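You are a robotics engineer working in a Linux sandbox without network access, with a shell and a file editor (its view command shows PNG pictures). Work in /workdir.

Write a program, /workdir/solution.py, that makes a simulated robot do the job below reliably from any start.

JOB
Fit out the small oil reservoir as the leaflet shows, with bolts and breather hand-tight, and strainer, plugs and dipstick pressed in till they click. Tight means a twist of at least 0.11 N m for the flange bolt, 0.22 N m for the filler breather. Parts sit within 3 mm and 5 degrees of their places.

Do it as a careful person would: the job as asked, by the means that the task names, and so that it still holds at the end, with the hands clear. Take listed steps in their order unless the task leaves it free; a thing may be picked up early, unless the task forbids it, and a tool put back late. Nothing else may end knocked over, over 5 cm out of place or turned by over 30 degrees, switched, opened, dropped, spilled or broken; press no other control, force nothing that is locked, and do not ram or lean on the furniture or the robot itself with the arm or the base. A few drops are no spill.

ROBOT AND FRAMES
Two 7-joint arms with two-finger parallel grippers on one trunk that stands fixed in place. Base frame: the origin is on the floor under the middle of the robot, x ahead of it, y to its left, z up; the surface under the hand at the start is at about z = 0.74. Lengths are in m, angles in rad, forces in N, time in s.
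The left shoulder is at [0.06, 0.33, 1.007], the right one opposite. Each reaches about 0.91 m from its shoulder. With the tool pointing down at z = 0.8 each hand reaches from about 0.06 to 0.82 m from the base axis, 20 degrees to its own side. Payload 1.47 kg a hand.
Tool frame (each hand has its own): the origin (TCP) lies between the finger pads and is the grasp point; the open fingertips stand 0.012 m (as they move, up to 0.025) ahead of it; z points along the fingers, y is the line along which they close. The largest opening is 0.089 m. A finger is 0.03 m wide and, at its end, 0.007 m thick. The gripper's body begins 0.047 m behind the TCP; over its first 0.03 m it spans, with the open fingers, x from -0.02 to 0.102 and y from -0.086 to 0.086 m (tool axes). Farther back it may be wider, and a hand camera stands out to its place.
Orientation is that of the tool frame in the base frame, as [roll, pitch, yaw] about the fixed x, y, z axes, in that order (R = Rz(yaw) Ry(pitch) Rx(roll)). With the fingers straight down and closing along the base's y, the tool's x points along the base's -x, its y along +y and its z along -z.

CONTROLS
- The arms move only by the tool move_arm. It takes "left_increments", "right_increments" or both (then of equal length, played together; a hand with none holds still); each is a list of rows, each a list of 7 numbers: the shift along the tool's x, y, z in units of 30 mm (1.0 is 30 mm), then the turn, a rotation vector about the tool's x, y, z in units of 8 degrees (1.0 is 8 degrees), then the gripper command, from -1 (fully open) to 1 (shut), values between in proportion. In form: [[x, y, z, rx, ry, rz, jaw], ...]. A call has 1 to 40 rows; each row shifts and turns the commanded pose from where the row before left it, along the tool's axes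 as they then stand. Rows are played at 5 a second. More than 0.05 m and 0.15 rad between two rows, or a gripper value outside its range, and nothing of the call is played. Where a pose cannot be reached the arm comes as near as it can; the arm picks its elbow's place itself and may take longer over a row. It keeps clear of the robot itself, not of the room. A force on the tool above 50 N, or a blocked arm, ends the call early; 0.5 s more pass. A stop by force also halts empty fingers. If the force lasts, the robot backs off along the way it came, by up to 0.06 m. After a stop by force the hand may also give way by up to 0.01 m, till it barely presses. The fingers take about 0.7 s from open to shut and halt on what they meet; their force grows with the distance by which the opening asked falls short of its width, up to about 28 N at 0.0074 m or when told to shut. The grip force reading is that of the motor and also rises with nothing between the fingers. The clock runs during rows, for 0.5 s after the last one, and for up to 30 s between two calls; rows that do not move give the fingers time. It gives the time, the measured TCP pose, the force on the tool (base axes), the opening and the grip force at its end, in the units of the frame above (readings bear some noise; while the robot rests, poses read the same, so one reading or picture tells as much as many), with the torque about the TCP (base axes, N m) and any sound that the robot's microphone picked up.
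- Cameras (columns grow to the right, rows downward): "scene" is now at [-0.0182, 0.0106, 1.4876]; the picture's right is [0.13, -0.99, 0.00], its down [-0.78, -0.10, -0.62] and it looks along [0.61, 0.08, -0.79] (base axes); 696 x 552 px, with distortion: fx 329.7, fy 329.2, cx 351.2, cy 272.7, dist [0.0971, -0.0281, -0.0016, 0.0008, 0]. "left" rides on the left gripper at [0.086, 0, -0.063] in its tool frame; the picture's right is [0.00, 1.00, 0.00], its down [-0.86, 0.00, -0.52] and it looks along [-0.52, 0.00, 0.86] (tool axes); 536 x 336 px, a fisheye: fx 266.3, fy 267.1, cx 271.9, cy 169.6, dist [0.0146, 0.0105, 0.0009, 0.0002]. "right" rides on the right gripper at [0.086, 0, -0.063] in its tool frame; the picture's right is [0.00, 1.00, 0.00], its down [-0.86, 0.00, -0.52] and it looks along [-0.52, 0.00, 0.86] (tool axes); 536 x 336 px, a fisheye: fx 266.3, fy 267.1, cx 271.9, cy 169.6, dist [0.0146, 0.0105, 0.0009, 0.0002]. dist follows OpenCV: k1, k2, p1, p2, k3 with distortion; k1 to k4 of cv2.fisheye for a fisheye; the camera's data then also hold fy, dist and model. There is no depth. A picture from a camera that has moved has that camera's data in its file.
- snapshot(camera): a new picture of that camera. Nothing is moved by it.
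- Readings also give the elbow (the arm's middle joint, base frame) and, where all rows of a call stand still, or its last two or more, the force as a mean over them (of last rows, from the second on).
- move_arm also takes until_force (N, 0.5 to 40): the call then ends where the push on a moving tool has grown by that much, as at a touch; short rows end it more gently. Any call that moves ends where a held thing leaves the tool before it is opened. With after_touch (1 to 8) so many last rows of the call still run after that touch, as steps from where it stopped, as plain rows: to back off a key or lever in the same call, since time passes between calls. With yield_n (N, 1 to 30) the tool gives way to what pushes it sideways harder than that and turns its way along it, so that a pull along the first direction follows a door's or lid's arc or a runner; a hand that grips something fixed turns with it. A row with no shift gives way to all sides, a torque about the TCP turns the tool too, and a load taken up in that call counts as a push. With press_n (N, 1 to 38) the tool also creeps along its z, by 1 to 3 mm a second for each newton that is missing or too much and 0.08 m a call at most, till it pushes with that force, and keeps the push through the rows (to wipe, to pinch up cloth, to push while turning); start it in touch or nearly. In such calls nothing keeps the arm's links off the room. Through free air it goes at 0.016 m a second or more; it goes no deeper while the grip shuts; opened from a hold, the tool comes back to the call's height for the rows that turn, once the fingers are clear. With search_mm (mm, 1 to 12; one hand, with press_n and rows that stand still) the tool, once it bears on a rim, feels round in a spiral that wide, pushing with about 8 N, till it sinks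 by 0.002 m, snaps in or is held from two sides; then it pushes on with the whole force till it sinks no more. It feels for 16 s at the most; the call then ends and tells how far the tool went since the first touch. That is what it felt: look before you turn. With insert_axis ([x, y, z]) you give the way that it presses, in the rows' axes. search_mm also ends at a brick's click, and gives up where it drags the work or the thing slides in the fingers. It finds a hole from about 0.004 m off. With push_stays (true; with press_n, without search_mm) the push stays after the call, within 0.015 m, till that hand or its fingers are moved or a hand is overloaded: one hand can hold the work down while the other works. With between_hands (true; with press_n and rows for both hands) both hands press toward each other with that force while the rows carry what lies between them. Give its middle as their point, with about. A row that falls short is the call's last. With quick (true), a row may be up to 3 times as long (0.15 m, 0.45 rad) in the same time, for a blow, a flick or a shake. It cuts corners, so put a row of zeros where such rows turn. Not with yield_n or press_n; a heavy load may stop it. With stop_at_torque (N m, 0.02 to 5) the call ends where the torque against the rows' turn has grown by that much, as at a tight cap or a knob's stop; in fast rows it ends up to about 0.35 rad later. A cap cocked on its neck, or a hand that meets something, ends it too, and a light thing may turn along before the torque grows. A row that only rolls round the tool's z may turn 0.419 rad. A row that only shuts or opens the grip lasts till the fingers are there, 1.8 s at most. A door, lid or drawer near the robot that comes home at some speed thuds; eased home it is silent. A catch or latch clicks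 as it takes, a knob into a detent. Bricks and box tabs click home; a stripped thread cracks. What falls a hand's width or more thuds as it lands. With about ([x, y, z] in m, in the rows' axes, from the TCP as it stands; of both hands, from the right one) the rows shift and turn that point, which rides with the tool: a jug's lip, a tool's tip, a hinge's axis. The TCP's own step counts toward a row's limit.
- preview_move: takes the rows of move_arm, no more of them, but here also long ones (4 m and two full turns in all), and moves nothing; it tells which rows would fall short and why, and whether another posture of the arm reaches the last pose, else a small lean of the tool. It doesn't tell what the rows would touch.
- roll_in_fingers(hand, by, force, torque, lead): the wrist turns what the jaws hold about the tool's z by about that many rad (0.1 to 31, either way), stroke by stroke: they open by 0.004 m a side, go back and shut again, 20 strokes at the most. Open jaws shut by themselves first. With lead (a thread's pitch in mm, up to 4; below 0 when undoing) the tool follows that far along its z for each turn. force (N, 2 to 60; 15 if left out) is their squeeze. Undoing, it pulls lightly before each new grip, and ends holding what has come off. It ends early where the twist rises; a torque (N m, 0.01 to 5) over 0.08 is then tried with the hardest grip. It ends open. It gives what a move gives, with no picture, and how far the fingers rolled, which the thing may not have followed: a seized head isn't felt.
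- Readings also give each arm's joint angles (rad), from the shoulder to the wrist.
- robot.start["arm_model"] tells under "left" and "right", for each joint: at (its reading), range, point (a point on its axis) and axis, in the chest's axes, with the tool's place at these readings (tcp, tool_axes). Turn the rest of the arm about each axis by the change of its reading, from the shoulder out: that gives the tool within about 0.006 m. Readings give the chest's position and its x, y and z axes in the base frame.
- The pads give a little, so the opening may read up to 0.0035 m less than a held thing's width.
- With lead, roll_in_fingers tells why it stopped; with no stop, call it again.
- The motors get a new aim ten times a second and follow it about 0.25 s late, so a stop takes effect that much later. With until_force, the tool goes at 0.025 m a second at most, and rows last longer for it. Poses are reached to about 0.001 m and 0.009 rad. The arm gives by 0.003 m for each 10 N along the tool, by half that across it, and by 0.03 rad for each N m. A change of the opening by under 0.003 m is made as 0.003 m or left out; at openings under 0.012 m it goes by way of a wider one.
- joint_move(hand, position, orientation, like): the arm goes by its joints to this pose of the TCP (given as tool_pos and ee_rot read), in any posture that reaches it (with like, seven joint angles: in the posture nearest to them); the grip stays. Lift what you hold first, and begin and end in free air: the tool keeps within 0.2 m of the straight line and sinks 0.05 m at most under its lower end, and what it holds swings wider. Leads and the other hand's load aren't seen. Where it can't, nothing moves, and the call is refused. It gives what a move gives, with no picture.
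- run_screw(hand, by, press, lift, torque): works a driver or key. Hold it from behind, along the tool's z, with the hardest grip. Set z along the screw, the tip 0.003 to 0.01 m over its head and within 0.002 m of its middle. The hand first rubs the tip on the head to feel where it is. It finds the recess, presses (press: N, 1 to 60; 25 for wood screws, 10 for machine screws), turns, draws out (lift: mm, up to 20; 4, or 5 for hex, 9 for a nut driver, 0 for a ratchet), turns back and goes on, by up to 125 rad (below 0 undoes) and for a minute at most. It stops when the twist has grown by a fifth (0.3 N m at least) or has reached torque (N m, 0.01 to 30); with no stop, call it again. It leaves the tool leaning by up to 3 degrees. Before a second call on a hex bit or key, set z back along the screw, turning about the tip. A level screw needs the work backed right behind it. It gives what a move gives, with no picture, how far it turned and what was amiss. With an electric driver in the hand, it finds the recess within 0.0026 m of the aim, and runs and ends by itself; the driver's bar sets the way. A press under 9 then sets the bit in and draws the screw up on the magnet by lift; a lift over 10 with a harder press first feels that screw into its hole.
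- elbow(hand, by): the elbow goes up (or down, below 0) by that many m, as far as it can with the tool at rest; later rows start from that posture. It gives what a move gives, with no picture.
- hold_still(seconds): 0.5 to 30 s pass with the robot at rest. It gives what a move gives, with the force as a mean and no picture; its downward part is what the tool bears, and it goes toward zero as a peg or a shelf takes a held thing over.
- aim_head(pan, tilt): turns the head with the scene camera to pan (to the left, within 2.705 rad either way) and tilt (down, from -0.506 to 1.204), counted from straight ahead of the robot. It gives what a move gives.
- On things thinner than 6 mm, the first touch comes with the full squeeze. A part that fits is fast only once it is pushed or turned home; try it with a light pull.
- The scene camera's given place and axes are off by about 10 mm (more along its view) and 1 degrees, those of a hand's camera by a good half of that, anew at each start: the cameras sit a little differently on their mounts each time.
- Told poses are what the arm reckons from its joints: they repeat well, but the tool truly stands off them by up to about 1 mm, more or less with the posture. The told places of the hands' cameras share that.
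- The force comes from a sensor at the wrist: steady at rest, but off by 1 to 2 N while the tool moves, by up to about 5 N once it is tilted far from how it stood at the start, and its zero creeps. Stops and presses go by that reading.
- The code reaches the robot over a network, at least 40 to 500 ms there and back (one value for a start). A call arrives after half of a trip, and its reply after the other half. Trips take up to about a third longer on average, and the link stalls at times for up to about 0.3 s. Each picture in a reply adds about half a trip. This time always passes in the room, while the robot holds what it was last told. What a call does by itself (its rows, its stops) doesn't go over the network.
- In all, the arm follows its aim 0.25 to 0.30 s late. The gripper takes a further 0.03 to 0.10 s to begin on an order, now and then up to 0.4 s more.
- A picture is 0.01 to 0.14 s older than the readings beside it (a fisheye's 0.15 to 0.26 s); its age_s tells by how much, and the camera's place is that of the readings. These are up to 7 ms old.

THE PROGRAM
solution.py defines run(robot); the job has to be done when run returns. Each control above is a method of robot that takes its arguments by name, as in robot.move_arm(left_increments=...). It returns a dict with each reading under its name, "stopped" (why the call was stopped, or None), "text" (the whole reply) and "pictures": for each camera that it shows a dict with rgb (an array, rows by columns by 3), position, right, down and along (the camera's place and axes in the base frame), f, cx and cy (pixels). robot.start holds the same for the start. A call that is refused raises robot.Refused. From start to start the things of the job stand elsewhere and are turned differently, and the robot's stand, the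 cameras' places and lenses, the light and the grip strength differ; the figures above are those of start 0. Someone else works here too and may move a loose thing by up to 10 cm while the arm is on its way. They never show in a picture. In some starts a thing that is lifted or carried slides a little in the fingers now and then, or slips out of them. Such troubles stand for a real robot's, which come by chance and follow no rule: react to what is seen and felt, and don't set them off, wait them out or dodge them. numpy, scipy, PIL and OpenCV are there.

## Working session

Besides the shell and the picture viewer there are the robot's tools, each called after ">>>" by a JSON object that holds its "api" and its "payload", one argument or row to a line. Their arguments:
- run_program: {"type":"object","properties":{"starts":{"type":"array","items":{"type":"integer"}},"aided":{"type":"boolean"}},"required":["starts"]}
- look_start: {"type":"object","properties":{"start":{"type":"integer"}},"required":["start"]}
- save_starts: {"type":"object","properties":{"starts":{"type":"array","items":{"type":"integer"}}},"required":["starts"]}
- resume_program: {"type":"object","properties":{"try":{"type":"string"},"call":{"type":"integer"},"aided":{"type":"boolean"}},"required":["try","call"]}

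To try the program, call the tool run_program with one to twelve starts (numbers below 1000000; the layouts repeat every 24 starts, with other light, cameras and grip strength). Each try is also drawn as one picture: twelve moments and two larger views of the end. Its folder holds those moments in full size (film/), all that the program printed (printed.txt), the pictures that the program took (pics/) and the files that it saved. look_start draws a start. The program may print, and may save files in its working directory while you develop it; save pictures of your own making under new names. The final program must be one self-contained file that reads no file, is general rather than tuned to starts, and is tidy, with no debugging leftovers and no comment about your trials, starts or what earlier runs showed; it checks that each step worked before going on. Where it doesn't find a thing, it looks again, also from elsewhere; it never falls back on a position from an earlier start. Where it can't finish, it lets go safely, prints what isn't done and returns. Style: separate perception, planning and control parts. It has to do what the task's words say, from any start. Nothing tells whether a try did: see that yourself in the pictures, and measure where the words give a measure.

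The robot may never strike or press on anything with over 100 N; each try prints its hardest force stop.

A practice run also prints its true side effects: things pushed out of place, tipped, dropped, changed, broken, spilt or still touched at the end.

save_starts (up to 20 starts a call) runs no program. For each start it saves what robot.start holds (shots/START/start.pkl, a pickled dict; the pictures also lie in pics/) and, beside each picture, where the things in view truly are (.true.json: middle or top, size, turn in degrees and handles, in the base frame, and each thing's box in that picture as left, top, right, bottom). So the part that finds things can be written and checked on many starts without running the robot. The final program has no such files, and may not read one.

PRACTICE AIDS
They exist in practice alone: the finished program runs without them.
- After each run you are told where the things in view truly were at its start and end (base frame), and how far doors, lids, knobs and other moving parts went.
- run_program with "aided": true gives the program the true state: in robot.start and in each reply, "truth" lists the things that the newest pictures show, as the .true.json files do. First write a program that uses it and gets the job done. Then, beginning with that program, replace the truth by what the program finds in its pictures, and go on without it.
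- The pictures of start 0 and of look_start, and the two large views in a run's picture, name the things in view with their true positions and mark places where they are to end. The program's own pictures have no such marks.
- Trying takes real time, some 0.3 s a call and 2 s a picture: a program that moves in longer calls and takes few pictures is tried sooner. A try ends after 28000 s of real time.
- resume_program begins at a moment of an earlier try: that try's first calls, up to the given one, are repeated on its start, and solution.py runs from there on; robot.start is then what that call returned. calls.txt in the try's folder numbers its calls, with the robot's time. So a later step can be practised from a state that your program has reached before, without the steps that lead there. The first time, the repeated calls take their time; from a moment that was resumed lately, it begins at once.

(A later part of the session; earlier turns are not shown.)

>>> {"api": "run_program", "payload": {
  "starts": [2],
  "aided": true
}}

```text
start 2: the program crashed; ended at 181 s after 76 calls; force stops 0; side effects: none; picture: runs/018_start2/film.png
truly, at the start (base frame, m): cork gasket middle [0.528, 0.241, 0.755], turned -91.0 degrees; cover plate middle [0.36, 0.259, 0.753], turned -179.0 degrees; filler screen middle [0.639, -0.129, 0.758], turned -71.0 degrees; suction strainer middle [0.454, 0.46, 0.761], turned 131.0 degrees; flange bolt middle [0.457, -0.404, 0.752], turned -48.0 degrees; flange bolt middle [0.257, -0.332, 0.752], turned -23.0 degrees; flange bolt middle [0.341, -0.445, 0.752], turned -93.0 degrees; flange bolt middle [0.33, -0.034, 0.752], turned 80.0 degrees; filler breather middle [0.3, 0.021, 0.763], turned -172.0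 degrees; blue port plug middle [0.464, -0.487, 0.752], turned -169.0 degrees; dipstick middle [0.476, -0.173, 0.808], turned -91.0 degrees; gasket rest middle [0.528, 0.241, 0.747], turned -91.0 degrees; dipstick stand middle [0.476, -0.173, 0.79], turned -91.0 degrees; bolt holder middle [0.35, -0.305, 0.751], turned -90.0 degrees; leaflet middle [0.756, 0.315, 0.873], turned -82.0 degrees
truly, at the end (base frame, m): cork gasket middle [0.528, 0.241, 0.755], turned -91.0 degrees; cover plate middle [0.36, 0.259, 0.753], turned -179.0 degrees; filler screen middle [0.639, -0.129, 0.758], turned -71.0 degrees; suction strainer middle [0.454, 0.46, 0.761], turned 131.0 degrees; flange bolt middle [0.457, -0.404, 0.752], turned -48.0 degrees; flange bolt middle [0.257, -0.332, 0.752], turned -23.0 degrees; flange bolt middle [0.341, -0.445, 0.752], turned -93.0 degrees; flange bolt middle [0.33, -0.034, 0.752], turned 80.0 degrees; filler breather middle [0.3, 0.021, 0.763], turned -172.0 degrees; red port plug middle [0.614, -0.064, 0.752], turned -77.0 degrees; blue port plug middle [0.464, -0.487, 0.752], turned -169.0 degrees; dipstick middle [0.476, -0.173, 0.808], turned -91.0 degrees; gasket rest middle [0.528, 0.241, 0.747], turned -91.0 degrees; leaflet middle [0.756, 0.315, 0.873], turned -82.0 degrees; bolt holder middle [0.35, -0.305, 0.751], turned -90.0 degrees
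[76] cpu 37 pictures 19
Traceback (most recent call last):
  File "solution.py", line 2065, in run
    try: _run(REC)
         ~~~~^^^^^
  File "solution.py", line 2011, in run
    fitter.do_step(seats)
    ~~~~~~~~~~~~~~^^^^^^^
  File "solution.py", line 1994, in do_step
    self.advance(self.unfinished(seats))
    ~~~~~~~~~~~~^^^^^^^^^^^^^^^^^^^^^^^^
  File "solution.py", line 1914, in advance
    views = self.inspect(self.use(arm), thing)
  File "solution.py", line 1803, in inspect
    if not views or not scene.measure(thing, views):
                        ~~~~~~~~~~~~~^^^^^^^^^^^^^^
  File "solution.py", line 914, in measure
    propped = recognise(kind, views, thing.frame, top, screens, lifts[:3], span(20, 160, 20) * DEG)
  File "solution.py", line 822, in recognise
    frames = [frame.moved(spot) for frame in resting(kind, tilts or kind.tilts, 20 * DEG)]
                                                           ^^^^^^^^^^^^^^^^^^^
ValueError: The truth value of an array with more than one element is ambiguous. Use a.any() or a.all()
```

```bash
cd /workdir && wc -l src/*.py dev/rec.py && cat dev/build.sh && cat src/a_geometry.py src/b_shapes.py
```

```text
   234 src/a_geometry.py
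   208 src/b_shapes.py
   228 src/c_perception.py
   285 src/d_finding.py
   183 src/e_planning.py
   353 src/f_grasping.py
   164 src/g_control.py
   363 src/h_job.py
    49 dev/rec.py
  2067 total
#!/bin/bash
# build.sh [extra file] ; "final" leaves the recorder and the notes out
cd /workdir
if [ "$1" = final ]; then cat src/*.py | grep -v '^ *note(' > solution.py
elif [ -n "$1" ]; then cat src/*.py $1 dev/rec.py > solution.py
else cat src/*.py dev/rec.py > solution.py; fi
python3 -c "import ast;ast.parse(open('/workdir/solution.py').read())"; wc -l solution.py
"""Fit out the oil reservoir: strainer, gasket, cover, bolts, screen, breather, plugs, dipstick.

The file has five parts: geometry, the known shapes, perception, planning, control, and then
the job that ties them together. Lengths are in m and angles in rad.
"""
from contextlib import suppress
from copy import copy
from dataclasses import dataclass, field, replace
from functools import cached_property, lru_cache
from itertools import islice

import cv2
import numpy as np
from scipy import ndimage
from scipy.optimize import least_squares, linear_sum_assignment
from scipy.spatial import KDTree
from scipy.spatial.transform import Rotation

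MM = 0.001
DEG = np.pi / 180
UP = np.array([0.0, 0.0, 1.0])


class Trouble(Exception):
    """A step did not go as planned; whoever catches this looks again and retries."""


# ======================================================================================
# Geometry
# ======================================================================================

def unit(v):
    return v / np.maximum(np.linalg.norm(v, axis=-1, keepdims=True), 1e-12)


def wrap(angle, period=2 * np.pi):
    return (angle + period / 2) % period - period / 2


def bearing(v):
    return np.arctan2(v[..., 1], v[..., 0])


def level(angle):
    """The level unit vector with this bearing."""
    return np.stack([np.cos(angle), np.sin(angle), np.zeros_like(angle)], -1)


def turn(rotvec):
    return Rotation.from_rotvec(rotvec).as_matrix()


def rotvec_of(matrix):
    return Rotation.from_matrix(matrix).as_rotvec()


def about_z(angle):
    return turn(np.multiply.outer(angle, UP))


def grid(*axes):
    """All combinations of the given values, one to a row."""
    return np.stack(np.meshgrid(*axes, indexing="ij"), -1).reshape(-1, len(axes))


def span(low, high, step):
    """Evenly spaced values from low to high, at most step apart."""
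    return np.linspace(low, high, int(np.ceil((high - low) / step - 1e-9)) + 1)


@dataclass(frozen=True, eq=False)
class Frame:
    """A rigid placement: where the origin is and how the axes (columns) point."""
    at: np.ndarray
    axes: np.ndarray = field(default_factory=lambda: np.eye(3))

    def out(self, points):
        return points @ self.axes.T + self.at

    def into(self, points):
        return (points - self.at) @ self.axes

    def __matmul__(self, other):
        return Frame(self.out(other.at), self.axes @ other.axes)

    def inverse(self):
        return Frame(-self.at @ self.axes, self.axes.T)

    def moved(self, shift, rotvec=(0, 0, 0)):
        return Frame(self.at + shift, turn(rotvec) @ self.axes)

    @property
    def axis(self):
        return self.axes[:, 2]

    @property
    def tilt(self):
        return np.arccos(np.clip(self.axes[2, 2], -1, 1))

    @property
    def yaw(self):
        return bearing(self.axes[:, 0])


# A tool pose is [x, y, z, heading, lean]. The jaws always close along a level line. The heading
# is the bearing of the camera's side of the hand; with a lean above 0 the fingers point that way.

def tool_axes(poses):
    poses = np.asarray(poses)
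    ahead, lean = level(poses[..., 3]), poses[..., 4, None]
    x = ahead * np.cos(lean) + UP * np.sin(lean)
    z = ahead * np.sin(lean) - UP * np.cos(lean)
    return np.stack([x, np.cross(z, x), z], -1)


def tool_frame(pose):
    return Frame(np.array(pose[:3], float), tool_axes(pose))


def pose_of(frame):
    heading = bearing(frame.axes[:, 1]) + np.pi / 2
    return np.r_[frame.at, wrap(heading), np.arctan2(frame.axis @ level(heading), -frame.axis[2])]


def poses_holding(local, targets, headings, leans):
    """Tool poses that put the points `local` (tool axes) at `targets`."""
    poses = np.zeros((len(headings), 5))
    poses[:, 3], poses[:, 4] = headings, leans
    poses[:, :3] = targets - (tool_axes(poses) @ np.asarray(local)[..., None])[..., 0]
    return poses


def raised(poses, height):
    return poses + np.multiply.outer(height, [0, 0, 1, 0, 0])


class Solid:
    """A convex body between two level outlines; a round one has no upright edges."""

    def __init__(self, bottom, top, round_=False):
        self.bottom, self.top, self.round = bottom, top, round_
        self.corners = np.vstack([bottom, top])
        sides = unit(np.cross(np.roll(bottom, -1, 0) - bottom, top - bottom))
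        self.normals = np.vstack([sides, UP, -UP])
        self.offsets = np.r_[(sides * bottom).sum(1), top[0, 2], -bottom[0, 2]]

    def hides(self, points, eye):
        """Which points this body hides from the eye."""
        closing = unit(eye - points) @ self.normals.T
        with np.errstate(divide="ignore", invalid="ignore"):
            meets = (self.offsets - points @ self.normals.T) / closing
        enters = np.where(closing < 0, meets, 0).max(1).clip(0)
        leaves = np.where(closing >= 0, meets, np.inf).min(1)
        return leaves - enters > 0.5 * MM

    def edges(self):
        """Its edges as (starts, ends) of straight pieces."""
        rims = [(rim, np.roll(rim, -1, 0)) for rim in (self.bottom, self.top)]
        return rims if self.round else rims + [(self.bottom, self.top)]

    def faces(self):
        """The outlines of its faces, with points enough to be drawn through a fisheye."""
        sides = np.stack([self.bottom, np.roll(self.bottom, -1, 0), np.roll(self.top, -1, 0), self.top], 1)
        steps = np.arange(0, 1, 1 if self.round else 1 / 8)[:, None]
        return [(corners[:, :, None] + steps * (np.roll(corners, -1, 1) - corners)[:, :, None]).reshape(len(corners), -1, 3)
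                for corners in (sides, np.array([self.bottom, self.top]))]

    def flanks(self, eye):
        """The two lines at which a round body's side turns away from the eye."""
        low, high = self.bottom.mean(0), self.top.mean(0)
        r_low, r_high = np.linalg.norm(self.bottom[0] - low), np.linalg.norm(self.top[0] - high)
        r_eye = r_low + (r_high - r_low) * (eye[2] - low[2]) / (high[2] - low[2])
        cosine = r_eye / max(np.linalg.norm((eye - low)[:2]), 1e-9)
        if abs(cosine) >= 1:
            return np.zeros((0, 3)), np.zeros((0, 3))
        outward = level(bearing(eye - low) + np.arccos(cosine) * np.array([-1, 1]))
        return low + r_low * outward, high + r_high * outward


def ring(radius, z, x=0, y=0, count=None):
    """A level outline; all arguments in mm."""
    count = count or int(np.clip(radius * 3, 20, 60))
    return (level(np.arange(count) * 2 * np.pi / count) * radius + [x, y, z]) * MM


def drum(radius, z0, z1, x=0, y=0, top_radius=None):
    bottom = ring(radius, z0, x, y)
    return Solid(bottom, ring(top_radius or radius, z1, x, y, len(bottom)), round_=True)


def hexagon(across_flats, z0, z1):
    """A hexagonal prism with two of its flats facing along y."""
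    return Solid(*(ring(across_flats / np.sqrt(3), z, count=6) for z in (z0, z1)))


def block(x0, x1, y0, y1, z0, z1):
    return Solid(*(np.array([[x0, y0, z], [x1, y0, z], [x1, y1, z], [x0, y1, z]]) * MM for z in (z0, z1)))


def sample_lines(starts, ends, step):
    """Points along straight pieces, with each point's direction and the length it stands for."""
    lengths = np.linalg.norm(ends - starts, axis=1)
    counts = np.maximum(1, np.round(lengths / step)).astype(int)
    line = np.repeat(np.arange(len(starts)), counts)
    along = (np.arange(len(line)) - np.repeat(np.cumsum(counts) - counts, counts) + 0.5) / counts[line]
    return (starts[line] + along[:, None] * (ends - starts)[line], unit(ends - starts)[line],
            (lengths / counts)[line])


class Shape:
    """Solids, with further outlines (holes, rings) on their faces. z is the axis, upward as fitted."""

    def __init__(self, solids, marks=(), drawn=None, step=2 * MM):
        self.solids, self.step = solids, step
        self.drawn = solids if drawn is None else drawn
        lines = [edge for solid in self.drawn for edge in solid.edges()]
        lines += [(mark, np.roll(mark, -1, 0)) for mark in marks]
        self.samples = sample_lines(*(np.vstack(ends) for ends in zip(*lines)), step)
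        self.corners = np.vstack([solid.corners for solid in solids])
        self.radius = np.linalg.norm(self.corners, axis=1).max()

    def hides(self, points, eye):
        return np.any([solid.hides(points, eye) for solid in self.solids], 0)

    def outline(self, eye):
        """Points, directions and lengths of the edges that show from the eye (own axes)."""
        samples = self.samples
        flanks = [solid.flanks(eye) for solid in self.drawn if solid.round]
        if flanks:
            extra = sample_lines(*(np.vstack(ends) for ends in zip(*flanks)), self.step)
            samples = [np.concatenate(pair) for pair in zip(samples, extra)]
        shown = ~self.hides(samples[0], eye)
        return [values[shown] for values in samples]



# ======================================================================================
# The known shapes (their measures in mm)
# ======================================================================================

BOLT_HOLES = [(50.8, 46.8), (-50.8, -46.8), (50.8, -46.8), (-50.8, 46.8)]    # crosswise
DOWELS = [(55, 0), (-55, 0)]
BLUE_PORT, RED_PORT, DIPSTICK_PORT = (43.8, -103.8), (-43.8, -103.8), (0, 103.7)
BENCH_BELOW_FLANGE = 136 * MM

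# The reservoir's origin is the middle of its flange's face.
FLANGE = block(-66, 66, -62, 62, -5, 0)
PORTS = [drum(14.2, -5, 7.3, *BLUE_PORT), drum(11.8, -5, 7.3, *RED_PORT), drum(10.5, -5, 10.4, *DIPSTICK_PORT)]
FEET = [solid for x in (-77.5, 77.5) for y in (-148, 148)
        for solid in (block(x - 13, x + 13, y - 13, y + 13, -136, -132), drum(9, -132, -124, x, y))]
TANK = Shape(
    [FLANGE, *PORTS, *FEET, *(drum(3, 0, 13.4, *at) for at in DOWELS), block(-88, 88, -135, 135, -136, -5),
     block(-99, -88, -12, 12, -136, -105), block(-26, 26, 135, 148, -100, -35)],
    drawn=[],
    marks=[FLANGE.top, ring(42, 0), *(ring(5.1, 0, *at) for at in BOLT_HOLES), *(port.top for port in PORTS),
           ring(9.7, 7.3, *BLUE_PORT), ring(7.2, 7.3, *RED_PORT), ring(7.9, 10.4, *DIPSTICK_PORT),
           ring(20.3, -4.9, *BLUE_PORT), ring(17.9, -4.9, *RED_PORT)], step=3 * MM)


@dataclass(frozen=True, eq=False)
class Grip:
    """A stretch of a thing, along its axis, that the pads may close on."""
    middle: np.ndarray
    length: float
    width: float
    spins: tuple = ()       # the thing's turns, from the hand's heading, at which it fits the pads; none if round


def stretch(z0, z1, width, spins=(), x=0):
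    return Grip(np.array([x, 0, (z0 + z1) / 2]) * MM, (z1 - z0) * MM, width * MM, tuple(spins))


@dataclass(frozen=True, eq=False)
class Kind:
    """A sort of loose thing. Its origin is half way up its axis."""
    name: str
    shape: Shape
    tint: tuple                         # how its colour differs from the bench's, see View.tints
    painted: slice = field(default_factory=lambda: slice(None))     # the solids that have this colour
    period: float = 0                   # the turn about its axis after which it looks the same; 0 if round
    tilts: tuple = (0,)                 # of its axis, in the ways that it can rest
    lift: float = 0                     # how high it stands on its own support
    grips: tuple = ()                   # by which it is fitted
    low_grips: tuple = ()               # by which it is handed over when it does not stand upright

    @cached_property
    def half_height(self):
        return self.shape.corners[:, 2].max()

    @cached_property
    def paint(self):
        return np.vstack([solid.corners for solid in self.shape.solids[self.painted]])

    @cached_property
    def anchor(self):
        """The middle of its painted part."""
        return (self.paint.min(0) + self.paint.max(0)) / 2

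    @cached_property
    def radius(self):
        """Of its painted part, round its axis."""
        return np.linalg.norm((self.paint - self.anchor)[:, :2], axis=1).max()

    @cached_property
    def swatches(self):
        """Points at which its colour is sure to show."""
        points = Shape(self.shape.solids[self.painted], step=self.shape.step).samples[0]
        return points + unit(self.anchor - points) * (2.5 * MM + 0.05 * self.radius)


def plate_holes(z):
    return [*(ring(5.5, z, *at) for at in BOLT_HOLES), *(ring(3.6, z, *at) for at in DOWELS)]


def plug(name, tint, shank, collar, knob):
    return Kind(name, Shape([drum(shank, -12, -2.3), drum(collar, -2.3, 0), drum(knob, 0, 12)]), tint,
                tilts=(0, 97.6 * DEG, np.pi), grips=(stretch(0, 12, 2 * knob),), low_grips=(stretch(-12, -2.3, 2 * shank),))


def leaflet_slice(z0, z1):
    """A layer of the leaflet, which leans back on its prop."""
    return Solid(*(block(-210, 210, -96.5 + 0.504 * (z + 132.5), 96.5, z, z + 1).bottom for z in (z0, z1)))


STEEL = (-0.34, 0.09)
FLATS = np.arange(6) * 60 * DEG
STRAINER = Kind(
    "strainer", Shape([drum(21, -40, -22), drum(20.3, -22, 18), drum(21, 18, 23.5), hexagon(22, 23.5, 40)],
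                      [ring(10, -40)], step=3 * MM),
    STEEL, period=60 * DEG, tilts=(0, 90 * DEG, np.pi),
    grips=(stretch(23.5, 40, 22, FLATS),), low_grips=(stretch(-19, 13, 42, FLATS),))
GASKET = Kind(
    "gasket", Shape([block(-66, 66, -62, 62, -1.5, 1.5)], [ring(42, 1.5), *plate_holes(1.5)], step=4 * MM),
    (0.26, 0.03), period=np.pi, lift=14 * MM,
    grips=tuple(stretch(-4, 1.5, 26.8, (-90 * DEG, 90 * DEG), x) for x in (-52.6, 52.6)))
COVER = Kind(
    "cover", Shape([block(-66, 66, -62, 62, -13, -10), drum(16.5, -10, 13)],
                   [ring(12, 13), ring(27, -9), *plate_holes(-10)], step=4 * MM),
    STEEL, slice(1), np.pi, grips=(stretch(-6, 13, 33),))
BOLT = Kind(
    "bolt", Shape([drum(3.3, -11.75, -8, top_radius=5), drum(5, -8, -0.25), drum(10.5, -0.25, 1.75),
                   hexagon(17, 1.75, 11.75)]),
    STEEL, slice(2, 4), 60 * DEG, (0, 101 * DEG, np.pi),
    grips=(stretch(1.75, 11.75, 17, FLATS),), low_grips=(stretch(-9, -0.25, 10, FLATS),))
SCREEN = Kind(
    "screen", Shape([drum(10, -18, 10.5), drum(15.5, 10.5, 18)], [ring(10, 18)]),
    (0.6, -0.41), tilts=(0, 79 * DEG, np.pi), grips=(stretch(10.5, 18, 31),), low_grips=(stretch(-18, 6, 20),))
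BREATHER = Kind(
    "breather", Shape([drum(24, -23, -2.3), hexagon(45.6, -2.3, 13), drum(21, 13, 19), drum(21, 19, 23, top_radius=18)],
                      [ring(14, 23)], step=3 * MM),
    STEEL, slice(1, 4), 60 * DEG, (0, 90 * DEG, np.pi),
    grips=(stretch(-2.3, 13, 45.6, FLATS),), low_grips=(stretch(-23, -6, 48, FLATS),))
BLUE_PLUG = plug("blue plug", (-1.35, 0.26), 9.2, 13.8, 12.2)
RED_PLUG = plug("red plug", (0.95, 1.1), 6.5, 11.3, 9.7)
DIPSTICK = Kind(
    "dipstick", Shape([drum(2.5, -56, 22), drum(7.5, 22, 32), drum(11, 32, 35), drum(10, 35, 50),
                       drum(12, 50, 54.5), drum(12, 54.5, 56, top_radius=10.7)]),
    (0.93, -0.9), slice(2, 6), tilts=(0, 87 * DEG), lift=12 * MM,
    grips=(stretch(44, 55, 24),), low_grips=(stretch(22, 32, 15),))
STAND = Kind("dipstick stand", Shape([drum(29, -50, -40), drum(10.5, -40, 50)], step=3 * MM), STEEL, slice(1))
HOLDER = Kind("holder", Shape([block(-90, 90, -46, 46, -11, 11)],
                              [*(ring(6, 11, x, -22) for x in (-66, -22, 22, 66)), ring(8.3, 11, -44, 24),
                               ring(10.8, 11, 22, 24)], step=5 * MM), (0.085, -0.012), period=2 * np.pi)
REST = Kind("gasket rest", Shape([block(-72, 72, 26, 40, -7, 7), block(-72, 72, -40, -26, -7, 7),
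                                  block(-9, 9, -26, 26, -7, -2)]), HOLDER.tint)
LEAFLET = Kind("leaflet", Shape([block(-210, 210, -95, -50, -132.5, -132), *map(leaflet_slice, *np.add.outer(
    [0, 26.5], np.arange(-132.5, 132, 26.5)))], drawn=[], step=10 * MM, marks=[np.array(
        [[-210, -96.5, -132.5], [210, -96.5, -132.5], [210, 37, 132.5], [-210, 37, 132.5]]) * MM]),
    STEEL, slice(1), 2 * np.pi)


@dataclass(frozen=True, eq=False)
class Seat:
    """Where a part goes, in the reservoir's axes. Heights are those of the part over its home."""
    kind: Kind
    home: np.ndarray
    bears: float            # at this height it first bears, once it has found its way in
    clear: float            # at this height it is clear of everything beneath it
    max_lean: float         # of the hand that brings it
    well: float = 0         # how far the fingers may dip below the flange's face
    keyed: bool = False     # it goes on square with the flange
    on_cover: bool = False
    clicks: bool = False
    tight: float = 0        # the twist (N m) that it has to be screwed to


def seat(kind, x, y, z, bears, clear, max_lean, well=0, **fastening):
    return Seat(kind, np.array([x, y, z]) * MM, bears * MM, clear * MM, max_lean * DEG, well * MM, **fastening)


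THREAD_LEAD = 1.5 * MM
LEAFLET_STEPS = [
    [seat(STRAINER, 0, 0, -44, 4, 98, 12, well=24, clicks=True)],
    [seat(GASKET, 0, 0, 1.5, 0, 14, 6, well=8, keyed=True)],
    [seat(COVER, 0, 0, 16, 0, 11, 25, keyed=True)],
    [seat(BOLT, *hole, 6, 5, 12, 30, on_cover=True, tight=0.11) for hole in BOLT_HOLES],
    [seat(SCREEN, 0, 0, 19, 0, 28, 35, on_cover=True)],
    [seat(BREATHER, 0, 0, 40, 4, 20, 30, on_cover=True, tight=0.22)],
    [seat(BLUE_PLUG, *BLUE_PORT, 10, 9, 9.5, 20, clicks=True), seat(RED_PLUG, *RED_PORT, 10, 9, 9.5, 20, clicks=True)],
    [seat(DIPSTICK, *DIPSTICK_PORT, -22, 1, 89, 45, clicks=True)]]

# The gripper, in its tool frame.
OPENING = 88.7 * MM
CAMERA_AT = np.array([0.086, 0.0, -0.063])
CAMERA_DIP = 31.2 * DEG


def fingertip(gap):
    """How far the fingertips stand ahead of the TCP at this opening."""
    return np.sqrt(0.055 ** 2 - (gap / 2 - 0.0089) ** 2) - 0.02984


@lru_cache(maxsize=None)
def fingers(gap_mm):
    """The fingers and their linkage, as the hand's camera sees them."""
    inner, tip, outer = gap_mm / 2, fingertip(gap_mm * MM) / MM, 51 + 0.4 * gap_mm
    pieces = [(15, inner, inner + 7.5, tip - 10, tip), (15, inner, inner + 13, tip - 32, tip - 10),
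              (17, inner, inner + 24, tip - 48, tip - 32), (19, inner, outer, -110, tip - 48)]
    return Shape([block(-x, x, *sorted((side * y0, side * y1)), z0, z1)
                  for x, y0, y1, z0, z1 in pieces for side in (-1, 1)], step=0.1)


def skin(solids, step):
    """Points all over the faces of these blocks."""
    points = []
    for solid in solids:
        low, high = solid.corners.min(0), solid.corners.max(0)
        cloud = grid(*(span(a, b, step) for a, b in zip(low, high)))
        points.append(cloud[(np.isclose(cloud, low) | np.isclose(cloud, high)).any(1)])
    return np.vstack(points)


HAND_BODY = skin([block(-30, 30, -52, 52, -80, -47), block(-38, 38, -52, 52, -150, -80),
                  block(-58, -38, -17, 17, -120, -78), block(30, 111, -16, 16, -110, -45),
                  block(-50, 50, -50, 50, -300, -150)], 16 * MM)


@lru_cache(maxsize=None)
def hand_cloud(gap_mm):
    pieces = fingers(gap_mm).solids
    return np.vstack([skin(pieces[:4], 7.5 * MM), skin(pieces[4:], 14 * MM), HAND_BODY])
```

```bash
cd /workdir && cat src/c_perception.py
```

```text
# ======================================================================================
# Perception
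# ======================================================================================

CHANCE_EDGE = 0.25      # an outline with less support than this speaks against a placement


class View:
    """One picture, with the camera's place and the things that stand in the camera's way."""
    BINS = 8

    def __init__(self, picture, tool=None, gap=OPENING, mount=np.zeros(6), bench_tint=(0, 0)):
        self.rgb, self.lens, self.tool, self.bench_tint = picture["rgb"], picture, tool, bench_tint
        axes = np.c_[picture["right"], picture["down"], picture["along"]]
        self.told = Frame(np.array(picture["position"], float), Rotation.from_matrix(axes).as_matrix())
        self.fingers = [] if tool is None else [(fingers(round(gap / MM)), tool)]
        self.size = np.array(self.rgb.shape[1::-1])
        self.image = cv2.GaussianBlur(np.log(self.rgb.astype(np.float32) + 24), (0, 0), 0.6)
        self.likenesses = {}
        self.tank = None        # where this view alone shows the reservoir
        self.mount(mount)

    def mount(self, error):
        """Correct the camera's told place by a shift and a turn in its own axes."""
        self.camera = self.told @ Frame(error[:3], turn(error[3:]))
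        self.silhouettes = {}

    def project(self, points):
        x, y, z = np.moveaxis(self.camera.into(points), -1, 0)
        k = self.lens["dist"]
        if len(k) == 4:
            off_axis = np.hypot(x, y) + 1e-12
            angle = np.arctan2(off_axis, z)
            scale = angle * np.polyval([*k[::-1], 1], angle ** 2) / off_axis
            u, v = x * scale, y * scale
        else:
            x, y = np.clip([x, y] / np.maximum(z, 1e-3), -1.6, 1.6)
            r2 = x * x + y * y
            scale = 1 + r2 * (k[0] + r2 * (k[1] + r2 * k[4]))
            u = x * scale + 2 * k[2] * x * y + k[3] * (r2 + 2 * x * x)
            v = y * scale + 2 * k[3] * x * y + k[2] * (r2 + 2 * y * y)
        return np.stack([self.lens["f"] * u + self.lens["cx"], self.lens["fy"] * v + self.lens["cy"]], -1)

    def in_picture(self, pixels, border=4):
        centred = np.abs(pixels - (self.size - 1) / 2)
        return (centred < self.size / 2 - border).all(-1) & (centred.sum(-1) < self.size.sum() / 2 - 45)

    def silhouette(self, shape, frame):
        """The pixels that this thing covers."""
        if (shape, frame) not in self.silhouettes:
            mask = np.zeros(self.size[::-1], np.uint8)
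            for faces in (frame.out(faces) for solid in shape.solids for faces in solid.faces()):
                ahead = (self.camera.into(faces)[..., 2] > 0).any(1)
                for face in np.round(self.project(faces[ahead]).clip(-4000, 4000)).astype(np.int32):
                    cv2.fillPoly(mask, [face], 1)
            self.silhouettes[shape, frame] = mask
        return self.silhouettes[shape, frame]

    def shows(self, points, screens=()):
        """The points' pixels, and which are in plain view; `screens` are (shape, frame) pairs."""
        pixels = self.project(points)
        shown = self.in_picture(pixels)
        u, v = np.where(shown[:, None], pixels + 0.5, 0).astype(int).T
        for shape, frame in [*self.fingers, *screens]:
            behind = shown & (self.silhouette(shape, frame)[v, u] > 0)
            if behind.any():
                shown[behind] = ~shape.hides(frame.into(points[behind]), frame.into(self.camera.at))
        return pixels, shown

    def sample(self, image, pixels):
        pixels = pixels.astype(np.float32)
        return cv2.remap(image, pixels[..., 0], pixels[..., 1], cv2.INTER_LINEAR, borderMode=cv2.BORDER_REPLICATE)

    @cached_property
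    def tints(self):
        """Each pixel's colour regardless of brightness: red against blue, and both against green."""
        red, green, blue = np.moveaxis(cv2.GaussianBlur(np.log(self.rgb.astype(np.float32) + 8), (0, 0), 0.7), 2, 0)
        return np.dstack([red - blue, red + blue - 2 * green])

    def likeness(self, tint):
        """How much each pixel differs from the bench in the way of this tint, from 0 to 1."""
        if tint not in self.likenesses:
            axes = np.array([tint, [-tint[1], tint[0]]]) / np.dot(tint, tint)
            along, across = np.moveaxis((self.tints - self.bench_tint) @ axes.T, 2, 0)
            self.likenesses[tint] = np.float32((along / 0.8).clip(0, 1) * (3 - along).clip(0, 1)
                                               * np.exp(-(across / (0.12 + 0.25 * along.clip(0))) ** 2))
        return self.likenesses[tint]

    @cached_property
    def edges(self):
        """For each of BINS directions, how clear an edge across it is at each pixel (0 to 1)."""
        gx, gy = (cv2.Sobel(self.image, -1, *order, scale=1 / 8) for order in ((1, 0), (0, 1)))
        slopes = [np.sqrt(((np.cos(a) * gx + np.sin(a) * gy) ** 2).mean(2), dtype=np.float32)
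                  for a in np.arange(self.BINS) * np.pi / self.BINS]
        clear = [np.maximum(slope - 0.9 * slopes[i - self.BINS // 2] - 0.008, 0) for i, slope in enumerate(slopes)]
        return np.array([cv2.GaussianBlur(c / (c + 0.025), (0, 0), 0.7) for c in clear])


@dataclass
class Trace:
    """A shape's outline as it should show in one view."""
    points: np.ndarray      # base frame
    pixels: np.ndarray
    normals: np.ndarray     # in the picture, across the edge
    lengths: np.ndarray     # pixels of edge that each point stands for
    slopes: np.ndarray      # pixels for each metre of shift, (n, 2, 3)


def trace(view, shape, frame, screens=()):
    points, directions, lengths = shape.outline(frame.into(view.camera.at))
    points, directions = frame.out(points), directions @ frame.axes.T
    pixels, shown = view.shows(points, screens)
    points, directions, lengths, pixels = points[shown], directions[shown], lengths[shown], pixels[shown]
    slopes = (view.project(points[:, None] + 1e-5 * np.eye(3)) - pixels[:, None]).transpose(0, 2, 1) / 1e-5
    along = (slopes @ directions[..., None])[..., 0]
    return Trace(points, pixels, unit(along[:, ::-1] * [1, -1]), lengths * np.linalg.norm(along, axis=1), slopes)


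def edge_support(view, outline, shifts=np.zeros((1, 3))):
    """For each shift of the shape, the pixels of its outline that lie on a clear edge."""
    moved = outline.pixels[..., None] + outline.slopes @ shifts.T
    u, v = (np.clip(moved[:, i] + 0.5, 0, view.size[i] - 1).astype(np.int32) for i in (0, 1))
    bins = np.round(bearing(outline.normals) * view.BINS / np.pi).astype(int) % view.BINS
    return outline.lengths @ view.edges[bins[:, None], v, u]


def share_seen(views, shape, frame, screens=()):
    """How much of the shape's outline the pictures bear out, from 0 to 1."""
    outlines = [trace(view, shape, frame, screens) for view in views]
    return (sum(edge_support(view, outline)[0] for view, outline in zip(views, outlines))
            / max(sum(outline.lengths.sum() for outline in outlines), 20))


def search(views, shape, frames, shifts, screens=()):
    """The best score and placement among these frames, each tried at all these small shifts."""
    scores = np.zeros((len(frames), len(shifts)))
    for i, frame in enumerate(frames):
        for view in views:
            outline = trace(view, shape, frame, screens)
            scores[i] += edge_support(view, outline, shifts) - CHANCE_EDGE * outline.lengths.sum()
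    i, j = np.unravel_index(scores.argmax(), scores.shape)
    return scores[i, j], frames[i].moved(shifts[j])


def edge_offsets(view, outline, reach):
    """How far the picture's edge lies from each outline point, and how much to trust that."""
    steps = np.arange(-reach - 1, reach + 1.01, 0.5)
    across = outline.pixels[:, None] + steps[:, None] * outline.normals[:, None]
    along = (outline.normals[:, ::-1] * [1, -1])[:, None]
    profile = sum(view.sample(view.image, across + k * along) for k in (-1, 0, 1)) / 3
    slope = np.sqrt(((profile[:, 2:] - profile[:, :-2]) ** 2).mean(2))
    before, here, after, steps = slope[:, :-2], slope[:, 1:-1], slope[:, 2:], steps[2:-2]
    merit = np.where((here >= before) & (here >= after), here / (here + 0.05), 0)
    pick = (merit / (1 + 0.5 * (steps / reach) ** 2)).argmax(1)
    before, here, after, merit = (a[np.arange(len(pick)), pick] for a in (before, here, after, merit))
    offsets = steps[pick] + 0.25 * (before - after) / np.minimum(before - 2 * here + after, -1e-6)
    return offsets, np.where(here > 0.015, merit, 0) * np.minimum(outline.lengths, 3)


def fit(views, shape, frame, freedoms, screens=(), reaches=(3, 2.5, 2, 1.5, 1.5)):
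    """Move the shape onto the pictures' edges.

    Each row of `freedoms` is a shift and a turn (base axes) that it is about as likely to be off by.
    """
    total = np.zeros(len(freedoms))
    for reach in reaches:
        rows, offsets, weights = [], [], []
        for view in views:
            outline = trace(view, shape, frame, screens)
            if len(outline.points) > 5:
                pull = (outline.normals[:, None] @ outline.slopes)[:, 0]
                rows.append(np.c_[pull, np.cross(outline.points - frame.at, pull)] @ freedoms.T)
                found = edge_offsets(view, outline, reach)
                offsets.append(found[0])
                weights.append(found[1])
        if not rows:
            break
        rows, offsets, weights = np.vstack(rows), np.concatenate(offsets), np.concatenate(weights)
        step = np.zeros(len(freedoms))
        for _ in range(4):
            trust = 0.3 * weights / (1 + ((offsets - rows @ step) / (0.4 * reach)) ** 2)
            step = np.linalg.solve((rows.T * trust) @ rows + np.eye(len(step)), rows.T @ (trust * offsets) - total)
        total += step
        frame = frame.moved(*np.split(step @ freedoms, 2))
    return frame


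def find_tank(view, bench):
    """The reservoir's rough place in the scene picture: a bright flange round a dark opening."""
    step = 2 * MM
    x, y = np.meshgrid(span(-0.08, 0.08, step), span(-0.13, 0.13, step), indexing="ij")
    pattern = np.where((np.abs(x) < 0.066) & (np.abs(y) < 0.062), 1.0, 0.3) * (np.hypot(x, y) > 0.042)
    xs, ys = span(0.2, 0.95, step), span(-0.5, 0.5, step)
    plane = grid(xs, ys, [bench + BENCH_BELOW_FLANGE]).reshape(len(xs), len(ys), 3)
    blue = view.sample(view.rgb[..., 2].astype(np.float32), view.project(plane))
    match = cv2.matchTemplate(blue, pattern.astype(np.float32), cv2.TM_CCOEFF_NORMED)
    i, j = np.unravel_index(np.argmax(match), match.shape)
    return Frame(plane[i + len(x) // 2, j + x.shape[1] // 2]), match[i, j]


def tank_in_view(view, guess, reach):
    """The reservoir's place as this one view alone shows it, and the share of its edges found."""
    tiles, ray = grid(*[span(-reach, reach, 0.02)] * 2, [0]), unit(guess.at - view.camera.at)
    frames = [guess.moved(tile, UP * yaw * DEG) for tile in tiles for yaw in span(-6, 6, 2)]
    shifts = grid(*[span(-0.011, 0.011, 2 * MM)] * 2, span(-0.016, 0.016, 4 * MM)) @ np.array([[1, 0, 0], [0, 1, 0], ray])
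    frame = search([view], TANK, frames, shifts)[1]
    frame = fit([view], TANK, frame, np.diag([0.01] * 3 + [0.002, 0.002, 0.02]), reaches=(6, 5, 4))
    frame = fit([view], TANK, frame, np.diag([0.01] * 3 + [0.02] * 3))
    return frame, share_seen([view], TANK, frame)


def calibrate(views, guess, height_doubt):
    """The camera's mounting error and the reservoir's place that best explain these views of it."""
    points = TANK.samples[0][::8]
    seen = [view.project(view.tank.out(points)) for view in views]
    doubts = np.array([0.005] * 3 + [0.012] * 3 + [0.05, 0.05, height_doubt, 0.2])
    views = [copy(view) for view in views]

    def misfit(x):
        tank = Frame(guess.at + x[6:9], about_z(x[9]))
        for view in views:
            view.mount(x[:6])
        errors = [(view.project(tank.out(points)) - pixels).ravel() for view, pixels in zip(views, seen)]
        return np.r_[np.concatenate(errors) * 0.4, x / doubts]

    best = least_squares(misfit, np.zeros(10), x_scale=1e-3).x
    return best[:6], Frame(guess.at + best[6:9], about_z(best[9]))
```

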